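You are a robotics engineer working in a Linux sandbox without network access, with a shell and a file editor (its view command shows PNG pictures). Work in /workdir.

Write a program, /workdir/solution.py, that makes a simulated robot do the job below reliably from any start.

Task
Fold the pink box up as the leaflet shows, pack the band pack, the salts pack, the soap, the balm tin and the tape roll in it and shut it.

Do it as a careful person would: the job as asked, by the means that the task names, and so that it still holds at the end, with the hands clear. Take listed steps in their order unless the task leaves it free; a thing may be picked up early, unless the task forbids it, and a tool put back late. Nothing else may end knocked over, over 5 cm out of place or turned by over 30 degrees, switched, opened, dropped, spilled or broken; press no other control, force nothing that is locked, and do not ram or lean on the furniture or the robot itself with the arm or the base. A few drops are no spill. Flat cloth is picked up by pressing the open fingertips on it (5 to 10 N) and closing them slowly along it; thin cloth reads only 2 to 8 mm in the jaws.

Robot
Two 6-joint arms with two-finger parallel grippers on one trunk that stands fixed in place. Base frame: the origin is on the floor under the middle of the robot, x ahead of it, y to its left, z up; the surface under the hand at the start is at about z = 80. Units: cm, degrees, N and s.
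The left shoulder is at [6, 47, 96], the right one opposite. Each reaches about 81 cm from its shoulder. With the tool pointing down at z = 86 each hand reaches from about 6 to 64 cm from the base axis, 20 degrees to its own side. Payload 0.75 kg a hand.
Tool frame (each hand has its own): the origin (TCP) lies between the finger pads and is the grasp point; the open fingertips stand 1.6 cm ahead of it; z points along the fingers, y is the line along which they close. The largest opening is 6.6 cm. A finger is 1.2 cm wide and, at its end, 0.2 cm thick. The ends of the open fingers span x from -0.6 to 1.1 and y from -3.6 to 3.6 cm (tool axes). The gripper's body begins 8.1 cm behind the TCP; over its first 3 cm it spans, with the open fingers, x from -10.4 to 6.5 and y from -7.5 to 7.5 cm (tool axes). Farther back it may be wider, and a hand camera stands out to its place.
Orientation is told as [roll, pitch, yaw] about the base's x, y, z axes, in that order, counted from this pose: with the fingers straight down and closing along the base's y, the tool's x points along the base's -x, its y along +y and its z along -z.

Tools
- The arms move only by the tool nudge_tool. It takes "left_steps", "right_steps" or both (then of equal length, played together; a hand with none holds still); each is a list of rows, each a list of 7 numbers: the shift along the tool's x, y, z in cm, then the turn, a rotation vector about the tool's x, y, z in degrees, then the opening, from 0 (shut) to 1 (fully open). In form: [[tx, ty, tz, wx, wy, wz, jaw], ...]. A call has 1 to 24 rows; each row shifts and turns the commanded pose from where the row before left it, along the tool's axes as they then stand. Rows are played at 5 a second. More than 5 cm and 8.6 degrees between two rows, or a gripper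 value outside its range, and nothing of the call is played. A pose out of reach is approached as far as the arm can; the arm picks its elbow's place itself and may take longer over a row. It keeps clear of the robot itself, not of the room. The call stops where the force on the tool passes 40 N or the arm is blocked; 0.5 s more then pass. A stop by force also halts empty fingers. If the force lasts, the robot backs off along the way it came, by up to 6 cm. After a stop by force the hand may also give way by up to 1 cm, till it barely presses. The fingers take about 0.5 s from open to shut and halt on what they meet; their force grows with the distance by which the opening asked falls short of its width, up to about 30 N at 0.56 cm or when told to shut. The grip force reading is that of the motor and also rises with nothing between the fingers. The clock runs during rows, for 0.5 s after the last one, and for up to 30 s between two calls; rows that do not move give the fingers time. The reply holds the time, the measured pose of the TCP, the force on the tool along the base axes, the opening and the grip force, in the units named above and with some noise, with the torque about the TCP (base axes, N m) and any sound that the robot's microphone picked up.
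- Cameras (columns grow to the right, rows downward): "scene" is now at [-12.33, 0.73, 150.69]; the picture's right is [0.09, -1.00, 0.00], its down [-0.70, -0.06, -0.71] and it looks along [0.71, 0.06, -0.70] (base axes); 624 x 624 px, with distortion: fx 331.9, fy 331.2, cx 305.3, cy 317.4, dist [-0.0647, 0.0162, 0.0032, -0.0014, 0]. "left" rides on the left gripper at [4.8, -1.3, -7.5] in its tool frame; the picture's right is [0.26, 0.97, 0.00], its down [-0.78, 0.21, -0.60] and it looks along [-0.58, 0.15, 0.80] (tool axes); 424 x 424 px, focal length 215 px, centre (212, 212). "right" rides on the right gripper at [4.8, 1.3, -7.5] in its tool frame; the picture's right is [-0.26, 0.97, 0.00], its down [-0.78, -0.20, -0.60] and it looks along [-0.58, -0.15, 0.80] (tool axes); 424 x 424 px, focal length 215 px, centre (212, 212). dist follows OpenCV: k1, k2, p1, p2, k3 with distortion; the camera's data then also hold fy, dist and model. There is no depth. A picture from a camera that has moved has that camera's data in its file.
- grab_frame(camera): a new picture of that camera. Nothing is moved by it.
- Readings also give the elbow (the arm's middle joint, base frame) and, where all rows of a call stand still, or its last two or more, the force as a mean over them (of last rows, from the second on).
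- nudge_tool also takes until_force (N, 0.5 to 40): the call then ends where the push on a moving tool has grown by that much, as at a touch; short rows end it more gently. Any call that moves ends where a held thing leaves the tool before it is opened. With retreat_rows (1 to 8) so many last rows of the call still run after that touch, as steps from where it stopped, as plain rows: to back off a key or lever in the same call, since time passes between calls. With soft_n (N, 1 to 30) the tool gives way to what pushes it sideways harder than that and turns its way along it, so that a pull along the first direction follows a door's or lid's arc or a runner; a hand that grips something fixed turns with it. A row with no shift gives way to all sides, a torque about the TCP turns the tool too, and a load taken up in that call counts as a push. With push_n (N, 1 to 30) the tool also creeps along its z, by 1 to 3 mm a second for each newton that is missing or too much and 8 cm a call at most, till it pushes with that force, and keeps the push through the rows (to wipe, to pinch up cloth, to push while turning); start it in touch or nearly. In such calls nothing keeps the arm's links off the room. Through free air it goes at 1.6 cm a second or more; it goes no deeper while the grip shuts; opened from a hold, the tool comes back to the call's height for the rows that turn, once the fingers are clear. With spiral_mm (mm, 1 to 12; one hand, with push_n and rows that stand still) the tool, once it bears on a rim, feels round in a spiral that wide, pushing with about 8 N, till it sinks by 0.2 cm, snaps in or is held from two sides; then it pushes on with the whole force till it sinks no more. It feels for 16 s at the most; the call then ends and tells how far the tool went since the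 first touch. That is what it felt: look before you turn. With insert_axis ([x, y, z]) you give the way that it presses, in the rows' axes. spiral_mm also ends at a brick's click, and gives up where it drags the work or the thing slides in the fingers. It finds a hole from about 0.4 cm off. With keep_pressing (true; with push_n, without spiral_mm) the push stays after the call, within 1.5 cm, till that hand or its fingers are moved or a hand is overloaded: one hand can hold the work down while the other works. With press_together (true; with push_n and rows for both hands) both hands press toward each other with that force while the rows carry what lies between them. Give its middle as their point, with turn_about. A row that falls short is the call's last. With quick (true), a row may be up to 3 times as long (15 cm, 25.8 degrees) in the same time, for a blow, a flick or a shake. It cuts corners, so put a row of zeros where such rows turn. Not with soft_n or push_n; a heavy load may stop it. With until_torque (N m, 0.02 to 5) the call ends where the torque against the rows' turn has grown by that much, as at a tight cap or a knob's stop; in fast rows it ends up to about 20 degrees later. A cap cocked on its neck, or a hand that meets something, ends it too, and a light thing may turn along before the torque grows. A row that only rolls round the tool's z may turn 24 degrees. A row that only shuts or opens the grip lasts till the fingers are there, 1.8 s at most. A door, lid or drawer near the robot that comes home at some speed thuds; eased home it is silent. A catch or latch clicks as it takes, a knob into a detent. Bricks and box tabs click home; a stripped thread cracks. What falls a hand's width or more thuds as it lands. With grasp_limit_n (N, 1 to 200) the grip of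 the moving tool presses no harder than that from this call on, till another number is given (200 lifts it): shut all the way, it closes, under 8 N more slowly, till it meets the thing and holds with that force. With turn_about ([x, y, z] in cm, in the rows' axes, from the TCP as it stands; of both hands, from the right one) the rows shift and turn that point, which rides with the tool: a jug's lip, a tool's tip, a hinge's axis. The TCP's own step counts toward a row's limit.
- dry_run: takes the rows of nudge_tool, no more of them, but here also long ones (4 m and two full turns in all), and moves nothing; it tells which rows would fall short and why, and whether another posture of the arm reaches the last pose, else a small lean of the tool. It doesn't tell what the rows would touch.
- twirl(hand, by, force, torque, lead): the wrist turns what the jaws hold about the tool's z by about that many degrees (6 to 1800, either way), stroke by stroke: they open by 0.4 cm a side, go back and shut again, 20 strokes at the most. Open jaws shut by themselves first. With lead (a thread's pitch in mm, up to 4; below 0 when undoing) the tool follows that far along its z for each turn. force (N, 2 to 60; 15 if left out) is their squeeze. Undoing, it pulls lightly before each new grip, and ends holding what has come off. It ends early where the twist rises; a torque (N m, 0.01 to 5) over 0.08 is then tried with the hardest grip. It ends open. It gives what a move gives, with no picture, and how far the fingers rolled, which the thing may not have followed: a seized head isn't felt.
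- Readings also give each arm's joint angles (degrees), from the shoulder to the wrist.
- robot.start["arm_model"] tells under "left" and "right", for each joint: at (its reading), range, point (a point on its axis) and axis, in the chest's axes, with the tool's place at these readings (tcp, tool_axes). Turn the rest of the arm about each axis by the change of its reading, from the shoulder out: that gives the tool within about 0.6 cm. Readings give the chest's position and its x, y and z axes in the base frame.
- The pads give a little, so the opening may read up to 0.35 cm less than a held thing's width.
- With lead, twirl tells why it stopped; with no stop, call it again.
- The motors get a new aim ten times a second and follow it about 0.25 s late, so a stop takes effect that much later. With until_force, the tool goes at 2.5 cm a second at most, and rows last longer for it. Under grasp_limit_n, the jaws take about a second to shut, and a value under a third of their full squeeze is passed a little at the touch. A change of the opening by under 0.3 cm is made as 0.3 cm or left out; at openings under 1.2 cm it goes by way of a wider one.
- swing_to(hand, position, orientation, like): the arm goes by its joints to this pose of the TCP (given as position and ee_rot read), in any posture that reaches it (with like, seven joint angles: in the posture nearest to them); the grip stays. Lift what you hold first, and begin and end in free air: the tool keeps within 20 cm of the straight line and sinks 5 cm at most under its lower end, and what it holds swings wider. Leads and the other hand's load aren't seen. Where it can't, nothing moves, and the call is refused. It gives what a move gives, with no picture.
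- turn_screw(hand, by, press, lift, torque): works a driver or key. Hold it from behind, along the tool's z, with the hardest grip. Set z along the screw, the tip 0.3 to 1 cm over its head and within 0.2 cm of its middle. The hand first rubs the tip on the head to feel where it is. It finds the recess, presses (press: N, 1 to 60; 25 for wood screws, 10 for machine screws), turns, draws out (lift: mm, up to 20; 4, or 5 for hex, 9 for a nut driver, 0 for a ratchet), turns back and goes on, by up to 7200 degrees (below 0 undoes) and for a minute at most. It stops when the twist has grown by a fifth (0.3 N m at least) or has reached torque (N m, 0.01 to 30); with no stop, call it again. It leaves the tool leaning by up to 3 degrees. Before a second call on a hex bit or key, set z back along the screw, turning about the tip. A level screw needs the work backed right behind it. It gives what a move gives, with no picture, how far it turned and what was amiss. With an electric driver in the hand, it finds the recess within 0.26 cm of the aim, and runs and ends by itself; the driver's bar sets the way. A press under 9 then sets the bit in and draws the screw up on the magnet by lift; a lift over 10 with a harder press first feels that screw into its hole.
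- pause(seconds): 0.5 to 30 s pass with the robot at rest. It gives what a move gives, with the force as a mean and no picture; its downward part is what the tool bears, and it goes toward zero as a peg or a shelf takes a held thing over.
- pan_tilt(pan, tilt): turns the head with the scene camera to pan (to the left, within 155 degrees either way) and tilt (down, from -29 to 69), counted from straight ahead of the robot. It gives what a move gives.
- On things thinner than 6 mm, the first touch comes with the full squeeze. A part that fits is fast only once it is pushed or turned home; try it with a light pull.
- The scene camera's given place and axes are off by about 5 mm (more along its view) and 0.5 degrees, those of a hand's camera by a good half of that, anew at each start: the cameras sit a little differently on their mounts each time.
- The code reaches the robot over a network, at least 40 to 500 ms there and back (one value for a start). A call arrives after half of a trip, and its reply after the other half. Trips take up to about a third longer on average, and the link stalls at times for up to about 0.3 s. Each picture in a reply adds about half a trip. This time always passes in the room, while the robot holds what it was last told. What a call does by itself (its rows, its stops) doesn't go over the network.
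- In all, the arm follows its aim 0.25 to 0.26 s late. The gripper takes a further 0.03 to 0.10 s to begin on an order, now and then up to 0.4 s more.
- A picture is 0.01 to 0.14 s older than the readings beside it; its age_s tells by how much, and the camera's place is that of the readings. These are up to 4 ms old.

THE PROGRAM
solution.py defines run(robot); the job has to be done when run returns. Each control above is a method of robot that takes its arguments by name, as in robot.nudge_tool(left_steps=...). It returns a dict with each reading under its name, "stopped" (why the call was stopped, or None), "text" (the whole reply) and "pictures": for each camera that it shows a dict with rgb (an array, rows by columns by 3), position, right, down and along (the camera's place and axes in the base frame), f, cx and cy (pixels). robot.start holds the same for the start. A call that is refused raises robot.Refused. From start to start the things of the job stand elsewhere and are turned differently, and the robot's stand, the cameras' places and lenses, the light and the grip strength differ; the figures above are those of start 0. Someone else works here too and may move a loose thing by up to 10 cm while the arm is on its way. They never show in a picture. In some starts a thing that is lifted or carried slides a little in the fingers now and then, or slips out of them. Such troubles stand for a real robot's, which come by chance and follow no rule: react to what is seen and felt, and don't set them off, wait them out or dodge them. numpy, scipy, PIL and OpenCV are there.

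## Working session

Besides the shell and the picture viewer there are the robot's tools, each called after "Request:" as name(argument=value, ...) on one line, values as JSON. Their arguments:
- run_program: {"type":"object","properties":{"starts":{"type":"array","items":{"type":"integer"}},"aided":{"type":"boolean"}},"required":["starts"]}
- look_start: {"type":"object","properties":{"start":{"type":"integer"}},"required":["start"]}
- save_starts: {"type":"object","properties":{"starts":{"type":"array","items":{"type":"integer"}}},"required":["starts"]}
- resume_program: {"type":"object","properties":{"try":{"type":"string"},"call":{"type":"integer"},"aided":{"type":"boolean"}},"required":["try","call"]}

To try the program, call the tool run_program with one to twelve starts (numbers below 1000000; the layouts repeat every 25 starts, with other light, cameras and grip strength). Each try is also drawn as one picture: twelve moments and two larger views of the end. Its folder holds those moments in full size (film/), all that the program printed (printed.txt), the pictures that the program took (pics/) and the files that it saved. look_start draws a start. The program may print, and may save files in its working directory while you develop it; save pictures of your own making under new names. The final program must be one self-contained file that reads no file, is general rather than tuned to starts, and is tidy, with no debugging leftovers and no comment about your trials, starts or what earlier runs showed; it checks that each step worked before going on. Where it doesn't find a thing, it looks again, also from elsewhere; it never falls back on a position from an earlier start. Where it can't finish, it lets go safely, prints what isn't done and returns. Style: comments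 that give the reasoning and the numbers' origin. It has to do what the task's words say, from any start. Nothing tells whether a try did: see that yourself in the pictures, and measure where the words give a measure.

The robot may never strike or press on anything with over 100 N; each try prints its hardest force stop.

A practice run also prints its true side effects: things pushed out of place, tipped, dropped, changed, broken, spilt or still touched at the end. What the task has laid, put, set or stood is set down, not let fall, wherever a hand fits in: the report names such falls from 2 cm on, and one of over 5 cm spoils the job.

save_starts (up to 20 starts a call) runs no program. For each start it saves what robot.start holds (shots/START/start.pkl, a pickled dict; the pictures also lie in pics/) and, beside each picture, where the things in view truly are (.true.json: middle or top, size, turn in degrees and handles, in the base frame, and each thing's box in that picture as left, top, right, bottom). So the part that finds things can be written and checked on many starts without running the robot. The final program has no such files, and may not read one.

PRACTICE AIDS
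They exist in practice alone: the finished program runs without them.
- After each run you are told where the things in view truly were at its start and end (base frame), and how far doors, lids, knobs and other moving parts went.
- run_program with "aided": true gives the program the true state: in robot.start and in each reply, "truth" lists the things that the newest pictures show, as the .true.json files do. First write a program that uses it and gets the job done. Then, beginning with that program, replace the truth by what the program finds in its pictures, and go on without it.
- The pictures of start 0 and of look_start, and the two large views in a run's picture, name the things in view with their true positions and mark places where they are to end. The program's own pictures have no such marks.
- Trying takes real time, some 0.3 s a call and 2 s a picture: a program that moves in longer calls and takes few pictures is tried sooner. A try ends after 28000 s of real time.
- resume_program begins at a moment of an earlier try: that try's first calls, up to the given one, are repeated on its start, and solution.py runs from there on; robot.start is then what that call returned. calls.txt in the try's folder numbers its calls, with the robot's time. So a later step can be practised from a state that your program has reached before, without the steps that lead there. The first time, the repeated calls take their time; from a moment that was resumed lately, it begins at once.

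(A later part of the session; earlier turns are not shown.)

Request:
run_program(starts=[504,501,512,513,514,515,516,517,518,519,520,521], aided=true)

```text
start 504: the program ran to its end; ended at 1377 s after 779 calls; force stops 1, the hardest at 40 N; side effects: none; picture: runs/109_start504/film.png
truly, at the start (base frame, cm): pink box middle [51.1, 28.3, 80.1], turned -13.0 degrees; band pack middle [52.9, 1.3, 81.5], turned -87.0 degrees; pink box inside top [51.1, 28.5, 80.3], turned -13.0 degrees; salts pack middle [45.5, 1.4, 81.6], turned -94.0 degrees; soap middle [38.2, 1.3, 81.3], turned -88.0 degrees; balm tin middle [49.4, -8.6, 81.3], turned -90.0 degrees; tape roll middle [40.9, -8.6, 81.6], turned -90.0 degrees; dark goods tray middle [45.4, -3.4, 80.5], turned -90.0 degrees; pink box left front ear middle [35.4, 20.9, 80.1], turned to -0.0 degrees (shut 90.0, open 0.0); pink box left side middle [37.8, 31.3, 80.1], turned to 0.0 degrees (shut 90.0, open 0.0); pink box front wall middle [48.7, 17.9, 80.1], turned to -0.0 degrees (shut 90.0, open 0.0); pink box wall top middle [48.1, 15.2, 80.1], turned to -0.0 degrees (shut 90.0, open 0.0); pink box inner wall middle [47.5, 12.6, 80.1], turned to -0.0 degrees (shut 90.0, open 0.0); add key middle [63.1, -5.5, 85.9], slid to -0.0 (shut 0.0, open 0.2); start key middle [63.1, -9.5, 85.9], slid to -0.0 (shut 0.0, open 0.2); pink box left back ear middle [40.2, 41.6, 80.1], turned to 0.0 degrees (shut 90.0, open 0.0)
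truly, at the end (base frame, cm): pink box inside top [40.4, 20.8, 80.3], turned 0.0 degrees; pink box back wall middle [40.4, 28.9, 82.6], turned to 87.6 degrees (shut 90.0, open 0.0); pink box lid middle [40.4, 21.3, 84.7], turned to 94.8 degrees (shut 90.0, open 0.0); pink box left side middle [29.3, 20.6, 82.6], turned to 89.8 degrees (shut 90.0, open 0.0); pink box wall top middle [40.5, 12.8, 85.0], turned to 94.9 degrees (shut 90.0, open 0.0); pink box right side middle [51.6, 20.7, 82.6], turned to 89.8 degrees (shut 90.0, open 0.0); pink box lid flap middle [40.5, 13.6, 82.4], turned to 84.8 degrees (shut 90.0, open 0.0); pink box inner wall middle [40.5, 13.2, 82.6], turned to 84.3 degrees (shut 90.0, open 0.0); pink box front wall middle [40.5, 12.5, 82.6], turned to 89.4 degrees (shut 90.0, open 0.0); middle bench drawer middle [55.0, 30.0, 66.8], slid to 0.0 (shut 0.0, open 36.0); dark goods tray middle [45.6, -3.6, 80.5], turned -90.0 degrees; strap ring middle [59.7, -19.5, 80.2], turned 0.0 degrees; clear key middle [63.1, -13.5, 85.9], slid to -0.0 (shut 0.0, open 0.2)
truly, parts that move: pink box left front ear turns from 90 (shut) to 0 (open) degrees: -0 at the start, -39.2 to 140.3 on the way, 90.1 at the end; pink box left side turns from 90 (shut) to 0 (open) degrees: 0 at the start, 0 to 149.3 on the way, 89.8 at the end; pink box front wall turns from 90 (shut) to 0 (open) degrees: -0 at the start, -0.1 to 90.5 on the way, 89.4 at the end; pink box wall top turns from 90 (shut) to 0 (open) degrees: -0 at the start, -0 to 146.1 on the way, 94.9 at the end; pink box inner wall turns from 90 (shut) to 0 (open) degrees: -0 at the start, -1.3 to 100.6 on the way, 84.3 at the end; add key slides from 0 (shut) to 2 (open) mm: -0 at the start, -0 to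 -0 on the way, -0 at the end; start key slides from 0 (shut) to 2 (open) mm: -0 at the start, -0 to -0 on the way, -0 at the end; pink box left back ear turns from 90 (shut) to 0 (open) degrees: 0 at the start, -39.2 to 163.8 on the way, 89.4 at the end

start 501: the program ran to its end; ended at 1335 s after 741 calls; force stops 0; side effects: none; picture: runs/109_start501/film.png
truly, at the start (base frame, cm): pink box middle [46.9, 27.0, 80.1], turned 32.0 degrees; band pack middle [43.5, 0.6, 81.5], turned -87.0 degrees; pink box inside top [46.8, 27.2, 80.3], turned 32.0 degrees; salts pack middle [36.1, 0.8, 81.6], turned -94.0 degrees; soap middle [28.8, 0.7, 81.3], turned -88.0 degrees; balm tin middle [40.0, -9.2, 81.3], turned -90.0 degrees; tape roll middle [31.5, -9.2, 81.6], turned -90.0 degrees; dark goods tray middle [36.0, -4.0, 80.5], turned -90.0 degrees; start key middle [53.1, -9.5, 85.9], slid to -0.0 (shut 0.0, open 0.2); clear key middle [53.1, -13.5, 85.9], slid to -0.0 (shut 0.0, open 0.2); add key middle [53.1, -5.5, 85.9], slid to -0.0 (shut 0.0, open 0.2); hold timer middle [52.5, -9.5, 82.9], turned -90.0 degrees; pink box left side middle [35.4, 19.9, 80.1], turned to 0.0 degrees (shut 90.0, open 0.0); pink box left back ear middle [29.8, 28.9, 80.1], turned to 0.0 degrees (shut 90.0, open 0.0); strap ring middle [49.7, -19.5, 80.2], turned 0.0 degrees; pink box back wall middle [41.3, 36.1, 80.1], turned to -0.0 degrees (shut 90.0, open 0.0)
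truly, at the end (base frame, cm): pink box inside top [41.0, 21.2, 80.3], turned 1.0 degrees; pink box back wall middle [40.8, 29.3, 82.6], turned to 87.6 degrees (shut 90.0, open 0.0); pink box lid middle [41.0, 21.7, 84.8], turned to 94.0 degrees (shut 90.0, open 0.0); pink box left side middle [29.9, 20.8, 82.6], turned to 91.2 degrees (shut 90.0, open 0.0); pink box wall top middle [41.2, 13.2, 85.0], turned to 92.3 degrees (shut 90.0, open 0.0); pink box right side middle [52.2, 21.3, 82.6], turned to 89.5 degrees (shut 90.0, open 0.0); pink box lid flap middle [41.2, 14.0, 82.6], turned to 85.8 degrees (shut 90.0, open 0.0); pink box inner wall middle [41.2, 13.6, 82.6], turned to 86.8 degrees (shut 90.0, open 0.0); pink box front wall middle [41.2, 12.9, 82.6], turned to 89.4 degrees (shut 90.0, open 0.0); middle bench drawer middle [45.0, 30.0, 66.8], slid to 0.0 (shut 0.0, open 36.0); strap ring middle [49.7, -19.5, 80.2], turned 0.0 degrees; clear key middle [53.1, -13.5, 85.9], slid to -0.0 (shut 0.0, open 0.2); start key middle [53.1, -9.5, 85.9], slid to -0.0 (shut 0.0, open 0.2); dark goods tray middle [36.1, -4.2, 80.5], turned -91.0 degrees; hold timer middle [52.5, -9.5, 82.9], turned -90.0 degrees; resistance band middle [62.6, -40.4, 80.2], its own corners [[49.7, -48.5, 80.0], [69.0, -44.5, 80.5], [68.4, -32.8, 80.3], [49.1, -36.7, 80.0]], 29% lying open
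truly, parts that move: start key slides from 0 (shut) to 2 (open) mm: -0 at the start, -0 to -0 on the way, -0 at the end; clear key slides from 0 (shut) to 2 (open) mm: -0 at the start, -0 to -0 on the way, -0 at the end; add key slides from 0 (shut) to 2 (open) mm: -0 at the start, -0 to -0 on the way, -0 at the end; pink box left side turns from 90 (shut) to 0 (open) degrees: 0 at the start, 0 to 151.1 on the way, 91.2 at the end; pink box left back ear turns from 90 (shut) to 0 (open) degrees: 0 at the start, -46.3 to 166.5 on the way, 90.2 at the end; pink box back wall turns from 90 (shut) to 0 (open) degrees: -0 at the start, -1.1 to 90.7 on the way, 87.6 at the end; pink box left lid wing turns from 90 (shut) to 0 (open) degrees: 0 at the start, 0 to 160.2 on the way, 93 at the end; pink box left front ear turns from 90 (shut) to 0 (open) degrees: -0 at the start, -46.3 to 133.9 on the way, 89.6 at the end

start 512: the program ran to its end; ended at 1363 s after 784 calls; force stops 0; side effects: none; picture: runs/109_start512/film.png
truly, at the start (base frame, cm): pink box middle [37.5, 15.6, 80.1], turned -12.0 degrees; band pack middle [43.4, -15.1, 81.5], turned -88.0 degrees; pink box inside top [37.5, 15.8, 80.3], turned -12.0 degrees; salts pack middle [36.0, -14.8, 81.6], turned -95.0 degrees; soap middle [28.7, -14.8, 81.3], turned -89.0 degrees; balm tin middle [39.7, -24.9, 81.3], turned -91.0 degrees; tape roll middle [31.2, -24.8, 81.6], turned -91.0 degrees; pink box front wall middle [35.3, 5.2, 80.1], turned to -0.0 degrees (shut 90.0, open 0.0); pink box wall top middle [34.7, 2.5, 80.1], turned to -0.0 degrees (shut 90.0, open 0.0); pink box inner wall middle [34.2, -0.2, 80.1], turned to -0.0 degrees (shut 90.0, open 0.0);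 pink box left front ear middle [22.0, 7.9, 80.1], turned to -0.0 degrees (shut 90.0, open 0.0); pink box left side middle [24.2, 18.4, 80.1], turned to 0.0 degrees (shut 90.0, open 0.0); dark goods tray middle [35.8, -19.6, 80.5], turned -91.0 degrees; pink box right front ear middle [48.6, 2.3, 80.1], turned to -0.0 degrees (shut 90.0, open 0.0); pink box right side middle [50.8, 12.8, 80.1], turned to 0.0 degrees (shut 90.0, open 0.0); pink box back wall middle [39.7, 26.0, 80.1], turned to -0.0 degrees (shut 90.0, open 0.0)
truly, at the end (base frame, cm): pink box inside top [41.2, 20.3, 80.3], turned 0.0 degrees; pink box back wall middle [41.2, 28.4, 82.6], turned to 87.6 degrees (shut 90.0, open 0.0); pink box lid middle [41.2, 20.9, 84.7], turned to 94.8 degrees (shut 90.0, open 0.0); pink box left side middle [30.1, 20.2, 82.6], turned to 91.5 degrees (shut 90.0, open 0.0); pink box wall top middle [41.2, 12.3, 85.0], turned to 94.9 degrees (shut 90.0, open 0.0); pink box right side middle [52.4, 20.2, 82.6], turned to 89.8 degrees (shut 90.0, open 0.0); pink box lid flap middle [41.2, 13.2, 82.4], turned to 84.8 degrees (shut 90.0, open 0.0); pink box inner wall middle [41.2, 12.7, 82.6], turned to 84.2 degrees (shut 90.0, open 0.0); pink box front wall middle [41.2, 12.0, 82.6], turned to 89.4 degrees (shut 90.0, open 0.0); dark goods tray middle [36.2, -20.1, 80.5], turned -89.0 degrees; clear key middle [53.1, -28.5, 85.9], slid to -0.0 (shut 0.0, open 0.2); start key middle [53.1, -24.5, 85.9], slid to -0.0 (shut 0.0, open 0.2); strap ring middle [49.7, -34.5, 80.2], turned 0.0 degrees; hold timer middle [52.5, -24.5, 82.9], turned -90.0 degrees; add key middle [53.1, -20.5, 85.9], slid to -0.0 (shut 0.0, open 0.2); middle bench drawer middle [45.0, 15.0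, 66.8], slid to 0.0 (shut 0.0, open 36.0)
truly, parts that move: pink box front wall turns from 90 (shut) to 0 (open) degrees: -0 at the start, -0.4 to 90.7 on the way, 89.4 at the end; pink box wall top turns from 90 (shut) to 0 (open) degrees: -0 at the start, -0.1 to 149.1 on the way, 94.9 at the end; pink box inner wall turns from 90 (shut) to 0 (open) degrees: -0 at the start, -1.3 to 109.9 on the way, 84.2 at the end; pink box left front ear turns from 90 (shut) to 0 (open) degrees: -0 at the start, -45.3 to 150.8 on the way, 90 at the end; pink box left side turns from 90 (shut) to 0 (open) degrees: 0 at the start, 0 to 150.8 on the way, 91.5 at the end; pink box right front ear turns from 90 (shut) to 0 (open) degrees: -0 at the start, -26.2 to 130.6 on the way, 89.6 at the end; pink box right side turns from 90 (shut) to 0 (open) degrees: 0 at the start, 0 to 147.1 on the way, 89.8 at the end; pink box back wall turns from 90 (shut) to 0 (open) degrees: -0 at the start, -1 to 90.7 on the way, 87.6 at the end

start 513: the program ran to its end; ended at 1806 s after 1169 calls; force stops 2, the hardest at 50 N; side effects: none; picture: runs/109_start513/film.png
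truly, at the start (base frame, cm): pink box middle [41.4, 32.0, 80.1], turned 8.0 degrees; band pack middle [48.5, 0.6, 81.5], turned -87.0 degrees; pink box inside top [41.3, 32.2, 80.3], turned 8.0 degrees; salts pack middle [41.1, 0.8, 81.6], turned -94.0 degrees; soap middle [33.8, 0.7, 81.3], turned -88.0 degrees; balm tin middle [45.0, -9.2, 81.3], turned -90.0 degrees; tape roll middle [36.5, -9.2, 81.6], turned -90.0 degrees; dark goods tray middle [41.0, -4.0, 80.5], turned -90.0 degrees; add key middle [58.1, -5.5, 85.9], slid to -0.0 (shut 0.0, open 0.2); pink box left front ear middle [29.3, 19.5, 80.1], turned to -0.0 degrees (shut 90.0, open 0.0); pink box inner wall middle [43.5, 16.0, 80.1], turned to -0.0 degrees (shut 90.0, open 0.0); start key middle [58.1, -9.5, 85.9], slid to -0.0 (shut 0.0, open 0.2); pink box front wall middle [42.8, 21.5, 80.1], turned to -0.0 degrees (shut 90.0, open 0.0); pink box left side middle [27.9, 30.2, 80.1], turned to 0.0 degrees (shut 90.0, open 0.0); pink box wall top middle [43.2, 18.7, 80.1], turned to -0.0 degrees (shut 90.0, open 0.0); hold timer middle [57.5, -9.5, 82.9], turned -90.0 degrees
truly, at the end (base frame, cm): pink box middle [39.7, 28.5, 80.1], turned -1.0 degrees; band pack middle [35.8, 31.9, 81.4], turned -2.0 degrees; pink box inside top [39.8, 28.6, 80.3], turned -1.0 degrees; salts pack middle [33.5, 26.3, 81.5], turned 179.0 degrees; soap middle [44.2, 30.6, 81.2], turned -5.0 degrees; balm tin middle [45.6, -9.2, 82.6], turned -49.0 degrees; tape roll middle [36.5, -9.3, 81.6], turned -90.0 degrees; pink box left back ear middle [31.6, 36.7, 82.5], turned to 86.1 degrees (shut 90.0, open 0.0); pink box right back ear middle [48.3, 35.9, 82.6], turned to 92.8 degrees (shut 90.0, open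 0.0); pink box back wall middle [40.0, 39.1, 80.2], turned to 0.0 degrees (shut 90.0, open 0.0); pink box left side middle [28.6, 28.7, 82.6], turned to 91.0 degrees (shut 90.0, open 0.0); pink box wall top middle [39.6, 20.6, 85.0], turned to 93.0 degrees (shut 90.0, open 0.0); pink box left lid wing middle [29.8, 49.7, 82.0], turned to 98.4 degrees (shut 90.0, open 0.0); pink box lid middle [40.2, 49.2, 80.2], turned to -0.0 degrees (shut 90.0, open 0.0); pink box right side middle [50.9, 28.2, 82.6], turned to 89.6 degrees (shut 90.0, open 0.0); pink box right lid wing middle [50.5, 49.3, 82.0], turned to 102.8 degrees (shut 90.0, open 0.0)
truly, parts that move: add key slides from 0 (shut) to 2 (open) mm: -0 at the start, -0 to -0 on the way, -0 at the end; pink box left front ear turns from 90 (shut) to 0 (open) degrees: -0 at the start, -32 to 129 on the way, 89.6 at the end; pink box inner wall turns from 90 (shut) to 0 (open) degrees: -0 at the start, -1.3 to 97.4 on the way, 86.1 at the end; start key slides from 0 (shut) to 2 (open) mm: -0 at the start, -0 to -0 on the way, -0 at the end; pink box front wall turns from 90 (shut) to 0 (open) degrees: -0 at the start, -0.1 to 92.1 on the way, 89.4 at the end; pink box left side turns from 90 (shut) to 0 (open) degrees: 0 at the start, 0 to 147.7 on the way, 91 at the end; pink box wall top turns from 90 (shut) to 0 (open) degrees: -0 at the start, -0 to 147 on the way, 93 at the end; pink box left back ear turns from 90 (shut) to 0 (open) degrees: 0 at the start, -31.9 to 163.2 on the way, 86.1 at the end

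start 514: the program ran to its end; ended at 1414 s after 758 calls; force stops 1, the hardest at 40 N; side effects: none; picture: runs/109_start514/film.png
truly, at the start (base frame, cm): pink box middle [48.3, 23.1, 80.1], turned -30.0 degrees; band pack middle [52.2, -5.7, 81.5], turned -87.0 degrees; pink box inside top [48.3, 23.2, 80.3], turned -30.0 degrees; salts pack middle [44.8, -5.5, 81.6], turned -94.0 degrees; soap middle [37.5, -5.5, 81.3], turned -88.0 degrees; balm tin middle [48.7, -15.5, 81.3], turned -90.0 degrees; tape roll middle [40.2, -15.4, 81.6], turned -90.0 degrees; pink box inner wall middle [40.2, 9.1, 80.1], turned to -0.0 degrees (shut 90.0, open 0.0); pink box wall top middle [41.5, 11.5, 80.1], turned to -0.0 degrees (shut 90.0, open 0.0); pink box left front ear middle [31.1, 20.6, 80.1], turned to -0.0 degrees (shut 90.0, open 0.0); pink box front wall middle [42.9, 13.9, 80.1], turned to -0.0 degrees (shut 90.0, open 0.0); pink box left side middle [36.5, 29.9, 80.1], turned to 0.0 degrees (shut 90.0, open 0.0); dark goods tray middle [44.7, -10.3, 80.5], turned -90.0 degrees; pink box right front ear middle [54.7, 7.0, 80.1], turned to -0.0 degrees (shut 90.0, open 0.0); pink box right side middle [60.0, 16.3, 80.1], turned to 0.0 degrees (shut 90.0, open 0.0); pink box left back ear middle [41.8, 39.1, 80.1], turned to 0.0 degrees (shut 90.0, open 0.0)
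truly, at the end (base frame, cm): pink box inside top [40.8, 20.8, 80.3], turned 1.0 degrees; pink box back wall middle [40.7, 28.9, 82.6], turned to 87.6 degrees (shut 90.0, open 0.0); pink box lid middle [40.8, 21.4, 84.7], turned to 94.8 degrees (shut 90.0, open 0.0); pink box left side middle [29.7, 20.5, 82.6], turned to 91.5 degrees (shut 90.0, open 0.0); pink box wall top middle [40.9, 12.8, 85.0], turned to 91.5 degrees (shut 90.0, open 0.0); pink box right side middle [51.9, 20.8, 82.6], turned to 89.7 degrees (shut 90.0, open 0.0); pink box lid flap middle [40.9, 13.6, 82.4], turned to 84.9 degrees (shut 90.0, open 0.0); pink box inner wall middle [40.9, 13.2, 82.6], turned to 87.6 degrees (shut 90.0, open 0.0); pink box front wall middle [40.9, 12.5, 82.6], turned to 89.4 degrees (shut 90.0, open 0.0); middle bench drawer middle [55.0, 25.0, 66.8], slid to 0.0 (shut 0.0, open 36.0); dark goods tray middle [44.7, -10.3, 80.5], turned -90.0 degrees; strap ring middle [59.7, -24.5, 80.2], turned 0.0 degrees; clear key middle [63.1, -18.5, 85.9], slid to -0.0 (shut 0.0, open 0.2); start key middle [63.1, -14.5, 85.9], slid to -0.0 (shut 0.0, open 0.2)
truly, parts that move: pink box inner wall turns from 90 (shut) to 0 (open) degrees: -0 at the start, -1.3 to 99.4 on the way, 87.6 at the end; pink box wall top turns from 90 (shut) to 0 (open) degrees: -0 at the start, -0 to 140.6 on the way, 91.5 at the end; pink box left front ear turns from 90 (shut) to 0 (open) degrees: -0 at the start, -27.1 to 147.3 on the way, 89.6 at the end; pink box front wall turns from 90 (shut) to 0 (open) degrees: -0 at the start, -0.1 to 90.5 on the way, 89.4 at the end; pink box left side turns from 90 (shut) to 0 (open) degrees: 0 at the start, 0 to 145.8 on the way, 91.5 at the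 end; pink box right front ear turns from 90 (shut) to 0 (open) degrees: -0 at the start, -48.5 to 143.5 on the way, 89.6 at the end; pink box right side turns from 90 (shut) to 0 (open) degrees: 0 at the start, 0 to 151.7 on the way, 89.7 at the end; pink box left back ear turns from 90 (shut) to 0 (open) degrees: 0 at the start, -12.1 to 162.6 on the way, 89.5 at the end

start 515: the program ran to its end; ended at 1560 s after 721 calls; force stops 2, the hardest at 46 N; side effects: none; picture: runs/109_start515/film.png
truly, at the start (base frame, cm): pink box middle [45.1, 36.5, 80.1], turned -1.0 degrees; band pack middle [52.2, 6.0, 81.5], turned -85.0 degrees; pink box inside top [45.1, 36.7, 80.3], turned -1.0 degrees; salts pack middle [44.8, 6.0, 81.6], turned -92.0 degrees; soap middle [37.5, 5.7, 81.3], turned -86.0 degrees; balm tin middle [49.0, -3.9, 81.3], turned -88.0 degrees; tape roll middle [40.5, -4.1, 81.6], turned -88.0 degrees; pink box front wall middle [44.9, 25.9, 80.1], turned to -0.0 degrees (shut 90.0, open 0.0); pink box back wall middle [45.4, 47.1, 80.1], turned to -0.0 degrees (shut 90.0, open 0.0); pink box left side middle [31.5, 36.8, 80.1], turned to -0.0 degrees (shut 90.0, open 0.0); pink box wall top middle [44.8, 23.1, 80.1], turned to -0.0 degrees (shut 90.0, open 0.0); dark goods tray middle [44.8, 1.2, 80.5], turned -88.0 degrees; pink box right side middle [58.7, 36.2, 80.1], turned to 0.0 degrees (shut 90.0, open 0.0); pink box left front ear middle [31.3, 26.1, 80.1], turned to -0.0 degrees (shut 90.0, open 0.0); pink box inner wall middle [44.7, 20.4, 80.1], turned to -0.0 degrees (shut 90.0, open 0.0); pink box left back ear middle [31.8, 47.4, 80.1], turned to 0.0 degrees (shut 90.0, open 0.0)
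truly, at the end (base frame, cm): pink box inside top [39.7, 26.4, 80.3], turned 0.0 degrees; pink box back wall middle [39.6, 34.5, 82.6], turned to 87.8 degrees (shut 90.0, open 0.0); pink box lid middle [39.7, 27.0, 84.7], turned to 94.7 degrees (shut 90.0, open 0.0); pink box left side middle [28.6, 26.2, 82.6], turned to 90.9 degrees (shut 90.0, open 0.0); pink box wall top middle [39.7, 18.4, 85.0], turned to 93.2 degrees (shut 90.0, open 0.0); pink box right side middle [50.8, 26.3, 82.6], turned to 89.7 degrees (shut 90.0, open 0.0); pink box lid flap middle [39.7, 19.2, 82.4], turned to 85.0 degrees (shut 90.0, open 0.0); pink box inner wall middle [39.7, 18.8, 82.6], turned to 86.0 degrees (shut 90.0, open 0.0); pink box front wall middle [39.7, 18.1, 82.6], turned to 89.4 degrees (shut 90.0, open 0.0); middle bench drawer middle [55.0, 35.0, 66.8], slid to 0.0 (shut 0.0, open 36.0); dark goods tray middle [45.0, 1.0, 80.5], turned -88.0 degrees; strap ring middle [59.7, -14.5, 80.2], turned 0.0 degrees
truly, parts that move: pink box front wall turns from 90 (shut) to 0 (open) degrees: -0 at the start, -0.1 to 90.6 on the way, 89.4 at the end; pink box back wall turns from 90 (shut) to 0 (open) degrees: -0 at the start, -1.2 to 90.7 on the way, 87.8 at the end; pink box left side turns from 90 (shut) to 0 (open) degrees: -0 at the start, -0 to 148.4 on the way, 90.9 at the end; pink box wall top turns from 90 (shut) to 0 (open) degrees: -0 at the start, -0.1 to 137.7 on the way, 93.2 at the end; pink box right side turns from 90 (shut) to 0 (open) degrees: 0 at the start, 0 to 146.7 on the way, 89.7 at the end; pink box left front ear turns from 90 (shut) to 0 (open) degrees: -0 at the start, -35.7 to 145.1 on the way, 89.6 at the end; pink box inner wall turns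 from 90 (shut) to 0 (open) degrees: -0 at the start, -0.9 to 106.4 on the way, 86 at the end; pink box left back ear turns from 90 (shut) to 0 (open) degrees: 0 at the start, -35.7 to 163.8 on the way, 91.7 at the end

start 516: the program ran to its end; ended at 1360 s after 734 calls; force stops 0; side effects: none; picture: runs/109_start516/film.png
truly, at the start (base frame, cm): pink box middle [49.6, 24.3, 80.1], turned -3.0 degrees; band pack middle [48.5, -4.4, 81.5], turned -87.0 degrees; pink box inside top [49.6, 24.5, 80.3], turned -3.0 degrees; salts pack middle [41.1, -4.2, 81.6], turned -94.0 degrees; soap middle [33.8, -4.3, 81.3], turned -88.0 degrees; balm tin middle [45.0, -14.2, 81.3], turned -90.0 degrees; tape roll middle [36.5, -14.2, 81.6], turned -90.0 degrees; pink box left front ear middle [35.4, 14.3, 80.1], turned to -0.0 degrees (shut 90.0, open 0.0); pink box left side middle [36.0, 25.0, 80.1], turned to 0.0 degrees (shut 90.0, open 0.0); pink box front wall middle [49.0, 13.7, 80.1], turned to -0.0 degrees (shut 90.0, open 0.0); pink box wall top middle [48.9, 10.9, 80.1], turned to -0.0 degrees (shut 90.0, open 0.0); pink box inner wall middle [48.7, 8.2, 80.1], turned to -0.0 degrees (shut 90.0, open 0.0); pink box left back ear middle [36.6, 35.6, 80.1], turned to 0.0 degrees (shut 90.0, open 0.0); pink box back wall middle [50.1, 34.9, 80.1], turned to -0.0 degrees (shut 90.0, open 0.0); dark goods tray middle [41.0, -9.0, 80.5], turned -90.0 degrees; pink box right front ear middle [62.6, 12.9, 80.1], turned to -0.0 degrees (shut 90.0, open 0.0)
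truly, at the end (base frame, cm): pink box inside top [39.4, 20.7, 80.3], turned 1.0 degrees; pink box back wall middle [39.3, 28.8, 82.6], turned to 87.6 degrees (shut 90.0, open 0.0); pink box lid middle [39.4, 21.2, 84.8], turned to 94.0 degrees (shut 90.0, open 0.0); pink box left side middle [28.3, 20.3, 82.6], turned to 91.2 degrees (shut 90.0, open 0.0); pink box wall top middle [39.6, 12.7, 85.0], turned to 92.1 degrees (shut 90.0, open 0.0); pink box right side middle [50.6, 20.7, 82.6], turned to 89.6 degrees (shut 90.0, open 0.0); pink box lid flap middle [39.6, 13.5, 82.6], turned to 85.7 degrees (shut 90.0, open 0.0); pink box inner wall middle [39.6, 13.0, 82.6], turned to 87.1 degrees (shut 90.0, open 0.0); pink box front wall middle [39.6, 12.3, 82.6], turned to 89.4 degrees (shut 90.0, open 0.0); middle bench drawer middle [50.0, 25.0, 66.8], slid to 0.0 (shut 0.0, open 36.0); strap ring middle [54.7, -24.5, 80.2], turned 0.0 degrees; clear key middle [58.1, -18.5, 85.9], slid to -0.0 (shut 0.0, open 0.2); dark goods tray middle [41.1, -9.0, 80.5], turned -90.0 degrees; start key middle [58.1, -14.5, 85.9], slid to -0.0 (shut 0.0, open 0.2); hold timer middle [57.5, -14.5, 82.9], turned -90.0 degrees; add key middle [58.1, -10.5, 85.9], slid to -0.0 (shut 0.0, open 0.2)
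truly, parts that move: pink box left front ear turns from 90 (shut) to 0 (open) degrees: -0 at the start, -41.1 to 147 on the way, 89.6 at the end; pink box left side turns from 90 (shut) to 0 (open) degrees: 0 at the start, 0 to 149.8 on the way, 91.2 at the end; pink box front wall turns from 90 (shut) to 0 (open) degrees: -0 at the start, -0.3 to 90.6 on the way, 89.4 at the end; pink box wall top turns from 90 (shut) to 0 (open) degrees: -0 at the start, -0 to 152.2 on the way, 92.1 at the end; pink box inner wall turns from 90 (shut) to 0 (open) degrees: -0 at the start, -1.1 to 100 on the way, 87.1 at the end; pink box left back ear turns from 90 (shut) to 0 (open) degrees: 0 at the start, -41.1 to 163.6 on the way, 89.5 at the end; pink box back wall turns from 90 (shut) to 0 (open) degrees: -0 at the start, -1 to 90.6 on the way, 87.6 at the end; pink box right front ear turns from 90 (shut) to 0 (open) degrees: -0 at the start, -52.1 to 143.8 on the way, 89.6 at the end

start 517: the program ran to its end; ended at 1453 s after 775 calls; force stops 1, the hardest at 40 N; side effects: none; picture: runs/109_start517/film.png
truly, at the start (base frame, cm): pink box middle [43.5, 21.1, 80.1], turned 21.0 degrees; band pack middle [48.0, -9.2, 81.5], turned -89.0 degrees; pink box inside top [43.4, 21.3, 80.3], turned 21.0 degrees; salts pack middle [40.6, -8.7, 81.6], turned -96.0 degrees; soap middle [33.3, -8.5, 81.3], turned -90.0 degrees; balm tin middle [44.1, -18.8, 81.3], turned -92.0 degrees; tape roll middle [35.6, -18.5, 81.6], turned -92.0 degrees; pink box left side middle [30.8, 16.2, 80.1], turned to 0.0 degrees (shut 90.0, open 0.0); pink box left front ear middle [34.6, 6.2, 80.1], turned to -0.0 degrees (shut 90.0, open 0.0); pink box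 left back ear middle [27.0, 26.1, 80.1], turned to 0.0 degrees (shut 90.0, open 0.0); pink box front wall middle [47.3, 11.2, 80.1], turned to -0.0 degrees (shut 90.0, open 0.0); dark goods tray middle [40.3, -13.5, 80.5], turned -92.0 degrees; pink box wall top middle [48.3, 8.6, 80.1], turned to -0.0 degrees (shut 90.0, open 0.0); pink box inner wall middle [49.3, 6.0, 80.1], turned to -0.0 degrees (shut 90.0, open 0.0); pink box back wall middle [39.7, 31.0, 80.1], turned to -0.0 degrees (shut 90.0, open 0.0); pink box left lid wing middle [24.2, 36.2, 80.1], turned to 0.0 degrees (shut 90.0, open 0.0)
truly, at the end (base frame, cm): pink box inside top [40.7, 22.0, 80.3], turned -2.0 degrees; pink box back wall middle [41.0, 30.0, 82.6], turned to 87.6 degrees (shut 90.0, open 0.0); pink box lid middle [40.7, 22.5, 84.7], turned to 94.8 degrees (shut 90.0, open 0.0); pink box left side middle [29.6, 22.1, 82.6], turned to 90.7 degrees (shut 90.0, open 0.0); pink box wall top middle [40.4, 13.9, 85.0], turned to 91.5 degrees (shut 90.0, open 0.0); pink box right side middle [51.8, 21.4, 82.6], turned to 89.7 degrees (shut 90.0, open 0.0); pink box lid flap middle [40.5, 14.8, 82.4], turned to 84.9 degrees (shut 90.0, open 0.0); pink box inner wall middle [40.4, 14.3, 82.6], turned to 87.6 degrees (shut 90.0, open 0.0); pink box front wall middle [40.4, 13.6, 82.6], turned to 89.4 degrees (shut 90.0, open 0.0); dark goods tray middle [40.3, -13.5, 80.5], turned -92.0 degrees; middle bench drawer middle [50.0, 20.0, 66.8], slid to 0.0 (shut 0.0, open 36.0); strap ring middle [54.7, -29.5, 80.2], turned 0.0 degrees; clear key middle [58.1, -23.5, 85.9], slid to -0.0 (shut 0.0, open 0.2); start key middle [58.1, -19.5, 85.9], slid to -0.0 (shut 0.0, open 0.2); hold timer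 middle [57.5, -19.5, 82.9], turned -90.0 degrees; add key middle [58.1, -15.5, 85.9], slid to -0.0 (shut 0.0, open 0.2)
truly, parts that move: pink box left side turns from 90 (shut) to 0 (open) degrees: 0 at the start, 0 to 150.6 on the way, 90.7 at the end; pink box left front ear turns from 90 (shut) to 0 (open) degrees: -0 at the start, -44.7 to 132.2 on the way, 90.3 at the end; pink box left back ear turns from 90 (shut) to 0 (open) degrees: 0 at the start, -44.6 to 163.3 on the way, 89.5 at the end; pink box front wall turns from 90 (shut) to 0 (open) degrees: -0 at the start, -0.1 to 90.7 on the way, 89.4 at the end; pink box wall top turns from 90 (shut) to 0 (open) degrees: -0 at the start, -0 to 142.3 on the way, 91.5 at the end; pink box inner wall turns from 90 (shut) to 0 (open) degrees: -0 at the start, -1.3 to 102.1 on the way, 87.6 at the end; pink box back wall turns from 90 (shut) to 0 (open) degrees: -0 at the start, -1.1 to 90.7 on the way, 87.6 at the end; pink box left lid wing turns from 90 (shut) to 0 (open) degrees: 0 at the start, -0.2 to 167.6 on the way, 98.5 at the end

start 518: the program ran to its end; ended at 1506 s after 917 calls; force stops 5, the hardest at 42 N; side effects: none; picture: runs/109_start518/film.png
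truly, at the start (base frame, cm): pink box middle [45.0, 18.4, 80.1], turned 6.0 degrees; band pack middle [34.2, -12.8, 81.5], turned 10.0 degrees; pink box inside top [45.0, 18.5, 80.3], turned 6.0 degrees; salts pack middle [34.9, -20.2, 81.6], turned 3.0 degrees; soap middle [35.9, -27.4, 81.3], turned 9.0 degrees; balm tin middle [44.4, -15.1, 81.3], turned 7.0 degrees; tape roll middle [45.4, -23.5, 81.6], turned 7.0 degrees; pink box left front ear middle [32.6, 6.3, 80.1], turned to -0.0 degrees (shut 90.0, open 0.0); pink box left side middle [31.5, 17.0, 80.1], turned to 0.0 degrees (shut 90.0, open 0.0); pink box front wall middle [46.1, 7.8, 80.1], turned to -0.0 degrees (shut 90.0, open 0.0); pink box wall top middle [46.3, 5.0, 80.1], turned to -0.0 degrees (shut 90.0, open 0.0); pink box inner wall middle [46.6, 2.3, 80.1], turned to -0.0 degrees (shut 90.0, open 0.0); pink box left back ear middle [30.5, 27.6, 80.1], turned to 0.0 degrees (shut 90.0, open 0.0); dark goods tray middle [39.7, -19.7, 80.5], turned 7.0 degrees; pink box back wall middle [44.0, 28.9, 80.1], turned to -0.0 degrees (shut 90.0, open 0.0); pink box right front ear middle [59.6, 9.0, 80.1], turned to -0.0 degrees (shut 90.0, open 0.0)
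truly, at the end (base frame, cm): pink box middle [40.7, 24.8, 80.2], turned 2.0 degrees; band pack middle [34.2, -12.8, 81.5], turned 10.0 degrees; pink box inside top [40.6, 24.9, 80.3], turned 2.0 degrees; salts pack middle [34.9, -20.2, 81.6], turned 3.0 degrees; soap middle [35.9, -27.4, 81.3], turned 9.0 degrees; balm tin middle [44.4, -15.1, 81.3], turned 7.0 degrees; tape roll middle [45.4, -23.5, 81.6], turned 7.0 degrees; pink box inner wall middle [41.0, 14.7, 86.7], turned to 59.0 degrees (shut 90.0, open 0.0); pink box front wall middle [41.0, 15.1, 82.1], turned to 52.4 degrees (shut 90.0, open 0.0); pink box right side middle [52.5, 25.1, 82.5], turned to 73.7 degrees (shut 90.0, open 0.0); pink box left front ear middle [32.7, 16.5, 82.6], turned to 87.2 degrees (shut 90.0, open 0.0); pink box right back ear middle [49.7, 33.8, 83.2], turned to 71.1 degrees (shut 90.0, open 0.0); pink box left side middle [29.5, 24.4, 82.6], turned to 89.8 degrees (shut 90.0, open 0.0); pink box back wall middle [40.3, 35.4, 80.2], turned to -0.0 degrees (shut 90.0, open 0.0); pink box left back ear middle [31.8, 33.2, 82.6], turned to 71.2 degrees (shut 90.0, open 0.0); middle bench drawer middle [50.0, 20.0, 66.8], slid to 0.0 (shut 0.0, open 36.0)
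truly, parts that move: pink box left front ear turns from 90 (shut) to 0 (open) degrees: -0 at the start, -56.2 to 146.7 on the way, 87.2 at the end; pink box left side turns from 90 (shut) to 0 (open) degrees: 0 at the start, 0 to 153.9 on the way, 89.8 at the end; pink box front wall turns from 90 (shut) to 0 (open) degrees: -0 at the start, -0.4 to 91.4 on the way, 52.4 at the end; pink box wall top turns from 90 (shut) to 0 (open) degrees: -0 at the start, -15.2 to 141.5 on the way, 12.4 at the end; pink box inner wall turns from 90 (shut) to 0 (open) degrees: -0 at the start, -1.3 to 137.4 on the way, 59 at the end; pink box left back ear turns from 90 (shut) to 0 (open) degrees: 0 at the start, -56.2 to 136.4 on the way, 71.2 at the end; pink box back wall turns from 90 (shut) to 0 (open) degrees: -0 at the start, -2.5 to 2.3 on the way, -0 at the end; pink box right front ear turns from 90 (shut) to 0 (open) degrees: -0 at the start, -50.5 to 144.3 on the way, 78.3 at the end

start 519: the program ran to its end; ended at 1302 s after 738 calls; force stops 0; side effects: none; picture: runs/109_start519/film.png
truly, at the start (base frame, cm): pink box middle [45.1, 25.2, 80.1], turned 14.0 degrees; band pack middle [43.5, -4.4, 81.5], turned -87.0 degrees; pink box inside top [45.0, 25.4, 80.3], turned 14.0 degrees; salts pack middle [36.1, -4.2, 81.6], turned -94.0 degrees; soap middle [28.8, -4.3, 81.3], turned -88.0 degrees; balm tin middle [40.0, -14.2, 81.3], turned -90.0 degrees; tape roll middle [31.5, -14.2, 81.6], turned -90.0 degrees; pink box left front ear middle [34.4, 11.6, 80.1], turned to -0.0 degrees (shut 90.0, open 0.0); pink box left side middle [31.8, 22.0, 80.1], turned to 0.0 degrees (shut 90.0, open 0.0); dark goods tray middle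 [36.0, -9.0, 80.5], turned -90.0 degrees; pink box front wall middle [47.6, 14.9, 80.1], turned to -0.0 degrees (shut 90.0, open 0.0); pink box wall top middle [48.3, 12.2, 80.1], turned to -0.0 degrees (shut 90.0, open 0.0); pink box left back ear middle [29.3, 32.3, 80.1], turned to 0.0 degrees (shut 90.0, open 0.0); pink box inner wall middle [48.9, 9.5, 80.1], turned to -0.0 degrees (shut 90.0, open 0.0); pink box back wall middle [42.5, 35.5, 80.1], turned to -0.0 degrees (shut 90.0, open 0.0); add key middle [53.1, -10.5, 85.9], slid to -0.0 (shut 0.0, open 0.2)
truly, at the end (base frame, cm): pink box inside top [40.5, 21.6, 80.3], turned -2.0 degrees; pink box back wall middle [40.7, 29.7, 82.6], turned to 87.6 degrees (shut 90.0, open 0.0); pink box lid middle [40.5, 22.1, 84.7], turned to 94.8 degrees (shut 90.0, open 0.0); pink box left side middle [29.4, 21.7, 82.6], turned to 90.6 degrees (shut 90.0, open 0.0); pink box wall top middle [40.3, 13.6, 85.0], turned to 94.4 degrees (shut 90.0, open 0.0); pink box right side middle [51.7, 21.1, 82.6], turned to 89.7 degrees (shut 90.0, open 0.0); pink box lid flap middle [40.3, 14.4, 82.4], turned to 84.9 degrees (shut 90.0, open 0.0); pink box inner wall middle [40.3, 13.9, 82.6], turned to 84.8 degrees (shut 90.0, open 0.0); pink box front wall middle [40.3, 13.2, 82.6], turned to 89.4 degrees (shut 90.0, open 0.0); middle bench drawer middle [45.0, 25.0, 66.8], slid to 0.0 (shut 0.0, open 36.0); strap ring middle [49.7, -24.5, 80.2], turned 0.0 degrees; clear key middle [53.1, -18.5, 85.9], slid to -0.0 (shut 0.0, open 0.2); start key middle [53.1, -14.5, 85.9], slid to -0.0 (shut 0.0, open 0.2); dark goods tray middle [36.0, -9.0, 80.5], turned -90.0 degrees; hold timer middle [52.5, -14.5, 82.9], turned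 -90.0 degrees; add key middle [53.1, -10.5, 85.9], slid to -0.0 (shut 0.0, open 0.2)
truly, parts that move: pink box left front ear turns from 90 (shut) to 0 (open) degrees: -0 at the start, -48.1 to 139 on the way, 89.6 at the end; pink box left side turns from 90 (shut) to 0 (open) degrees: 0 at the start, 0 to 151.6 on the way, 90.6 at the end; pink box front wall turns from 90 (shut) to 0 (open) degrees: -0 at the start, -0.1 to 92 on the way, 89.4 at the end; pink box wall top turns from 90 (shut) to 0 (open) degrees: -0 at the start, -0 to 132.1 on the way, 94.4 at the end; pink box left back ear turns from 90 (shut) to 0 (open) degrees: 0 at the start, -48 to 159.9 on the way, 89.5 at the end; pink box inner wall turns from 90 (shut) to 0 (open) degrees: -0 at the start, -0.9 to 105 on the way, 84.8 at the end; pink box back wall turns from 90 (shut) to 0 (open) degrees: -0 at the start, -1.4 to 90.6 on the way, 87.6 at the end; add key slides from 0 (shut) to 2 (open) mm: -0 at the start, -0 to -0 on the way, -0 at the end

start 520: the program ran to its end; ended at 1278 s after 701 calls; force stops 0; side effects: none; picture: runs/109_start520/film.png
truly, at the start (base frame, cm): pink box middle [50.5, 35.1, 80.1], turned 5.0 degrees; band pack middle [52.7, 6.0, 81.5], turned -89.0 degrees; pink box inside top [50.5, 35.3, 80.3], turned 5.0 degrees; salts pack middle [45.3, 6.6, 81.6], turned -96.0 degrees; soap middle [38.0, 6.8, 81.3], turned -90.0 degrees; balm tin middle [48.8, -3.6, 81.3], turned -92.0 degrees; tape roll middle [40.3, -3.2, 81.6], turned -92.0 degrees; dark goods tray middle [45.0, 1.8, 80.5], turned -92.0 degrees; pink box left side middle [36.9, 33.9, 80.1], turned to 0.0 degrees (shut 90.0, open 0.0); start key middle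 [63.1, -4.5, 85.9], slid to -0.0 (shut 0.0, open 0.2); clear key middle [63.1, -8.5, 85.9], slid to -0.0 (shut 0.0, open 0.2); add key middle [63.1, -0.5, 85.9], slid to -0.0 (shut 0.0, open 0.2); pink box left front ear middle [37.9, 23.2, 80.1], turned to -0.0 degrees (shut 90.0, open 0.0); hold timer middle [62.5, -4.5, 82.9], turned -90.0 degrees; pink box left back ear middle [36.0, 44.4, 80.1], turned to 0.0 degrees (shut 90.0, open 0.0); strap ring middle [59.7, -14.5, 80.2], turned 0.0 degrees
truly, at the end (base frame, cm): pink box inside top [40.4, 24.3, 80.3], turned -1.0 degrees; pink box back wall middle [40.5, 32.3, 82.6], turned to 87.6 degrees (shut 90.0, open 0.0); pink box lid middle [40.4, 24.8, 84.7], turned to 94.9 degrees (shut 90.0, open 0.0); pink box left side middle [29.4, 24.2, 82.6], turned to 91.5 degrees (shut 90.0, open 0.0); pink box wall top middle [40.3, 16.2, 85.0], turned to 94.9 degrees (shut 90.0, open 0.0); pink box right side middle [51.6, 24.0, 82.6], turned to 89.8 degrees (shut 90.0, open 0.0); pink box lid flap middle [40.4, 17.1, 82.4], turned to 84.8 degrees (shut 90.0, open 0.0); pink box inner wall middle [40.3, 16.6, 82.6], turned to 84.3 degrees (shut 90.0, open 0.0); pink box front wall middle [40.3, 15.9, 82.6], turned to 89.4 degrees (shut 90.0, open 0.0); middle bench drawer middle [55.0, 35.0, 66.8], slid to 0.0 (shut 0.0, open 36.0); dark goods tray middle [45.5, 1.1, 80.5], turned -92.0 degrees; strap ring middle [59.7, -14.5, 80.2], turned 0.0 degrees
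truly, parts that move: pink box left side turns from 90 (shut) to 0 (open) degrees: 0 at the start, 0 to 153.4 on the way, 91.5 at the end; start key slides from 0 (shut) to 2 (open) mm: -0 at the start, -0 to -0 on the way, -0 at the end; clear key slides from 0 (shut) to 2 (open) mm: -0 at the start, -0 to -0 on the way, -0 at the end; add key slides from 0 (shut) to 2 (open) mm: -0 at the start, -0 to -0 on the way, -0 at the end; pink box left front ear turns from 90 (shut) to 0 (open) degrees: -0 at the start, -57.5 to 147.4 on the way, 89.6 at the end; pink box left back ear turns from 90 (shut) to 0 (open) degrees: 0 at the start, -57.5 to 169.1 on the way, 89.5 at the end; pink box front wall turns from 90 (shut) to 0 (open) degrees: -0 at the start, -0.1 to 92.5 on the way, 89.4 at the end; pink box wall top turns from 90 (shut) to 0 (open) degrees: -0 at the start, -0 to 145.5 on the way, 94.9 at the end

start 521: the program ran to its end; ended at 1430 s after 757 calls; force stops 0; side effects: none; picture: runs/109_start521/film.png
truly, at the start (base frame, cm): pink box middle [49.8, 25.8, 80.1], turned 36.0 degrees; band pack middle [53.5, -4.4, 81.5], turned -87.0 degrees; pink box inside top [49.7, 26.0, 80.3], turned 36.0 degrees; salts pack middle [46.1, -4.2, 81.6], turned -94.0 degrees; soap middle [38.8, -4.3, 81.3], turned -88.0 degrees; balm tin middle [50.0, -14.2, 81.3], turned -90.0 degrees; tape roll middle [41.5, -14.2, 81.6], turned -90.0 degrees; pink box left side middle [38.8, 17.8, 80.1], turned to 0.0 degrees (shut 90.0, open 0.0); pink box left back ear middle [32.6, 26.4, 80.1], turned to 0.0 degrees (shut 90.0, open 0.0); pink box left front ear middle [45.1, 9.1, 80.1], turned to -0.0 degrees (shut 90.0, open 0.0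); dark goods tray middle [46.0, -9.0, 80.5], turned -90.0 degrees; pink box left lid wing middle [27.2, 35.4, 80.1], turned to 0.0 degrees (shut 90.0, open 0.0); pink box back wall middle [43.5, 34.4, 80.1], turned to -0.0 degrees (shut 90.0, open 0.0); pink box front wall middle [56.0, 17.2, 80.1], turned to -0.0 degrees (shut 90.0, open 0.0); pink box wall top middle [57.7, 15.0, 80.1], turned to -0.0 degrees (shut 90.0, open 0.0); add key middle [63.1, -10.5, 85.9], slid to -0.0 (shut 0.0, open 0.2)
truly, at the end (base frame, cm): pink box inside top [39.6, 21.4, 80.3], turned 1.0 degrees; pink box back wall middle [39.5, 29.5, 82.6], turned to 87.7 degrees (shut 90.0, open 0.0); pink box lid middle [39.6, 21.9, 84.7], turned to 94.8 degrees (shut 90.0, open 0.0); pink box left side middle [28.5, 21.1, 82.6], turned to 91.5 degrees (shut 90.0, open 0.0); pink box wall top middle [39.7, 13.4, 85.0], turned to 94.5 degrees (shut 90.0, open 0.0); pink box right side middle [50.8, 21.4, 82.6], turned to 89.7 degrees (shut 90.0, open 0.0); pink box lid flap middle [39.7, 14.2, 82.4], turned to 84.9 degrees (shut 90.0, open 0.0); pink box inner wall middle [39.7, 13.8, 82.6], turned to 84.6 degrees (shut 90.0, open 0.0); pink box front wall middle [39.7, 13.1, 82.6], turned to 89.5 degrees (shut 90.0, open 0.0); middle bench drawer middle [55.0, 25.0, 66.8], slid to 0.0 (shut 0.0, open 36.0); dark goods tray middle [46.0, -9.0, 80.5], turned -90.0 degrees; strap ring middle [59.7, -24.5, 80.2], turned 0.0 degrees; clear key middle [63.1, -18.5, 85.9], slid to -0.0 (shut 0.0, open 0.2); start key middle [63.1, -14.5, 85.9], slid to -0.0 (shut 0.0, open 0.2); hold timer middle [62.5, -14.5, 82.9], turned -90.0 degrees
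truly, parts that move: pink box left side turns from 90 (shut) to 0 (open) degrees: 0 at the start, 0 to 147 on the way, 91.5 at the end; pink box left back ear turns from 90 (shut) to 0 (open) degrees: 0 at the start, -29.6 to 165.4 on the way, 90.6 at the end; pink box left front ear turns from 90 (shut) to 0 (open) degrees: -0 at the start, -29.7 to 147.5 on the way, 89.6 at the end; pink box left lid wing turns from 90 (shut) to 0 (open) degrees: 0 at the start, 0 to 170.3 on the way, 100.3 at the end; pink box back wall turns from 90 (shut) to 0 (open) degrees: -0 at the start, -1.3 to 90.7 on the way, 87.7 at the end; pink box front wall turns from 90 (shut) to 0 (open) degrees: -0 at the start, -0.4 to 90.6 on the way, 89.5 at the end; pink box wall top turns from 90 (shut) to 0 (open) degrees: -0 at the start, -0 to 147.3 on the way, 94.5 at the end; add key slides from 0 (shut) to 2 (open) mm: -0 at the start, -0 to -0 on the way, -0 at the end
```

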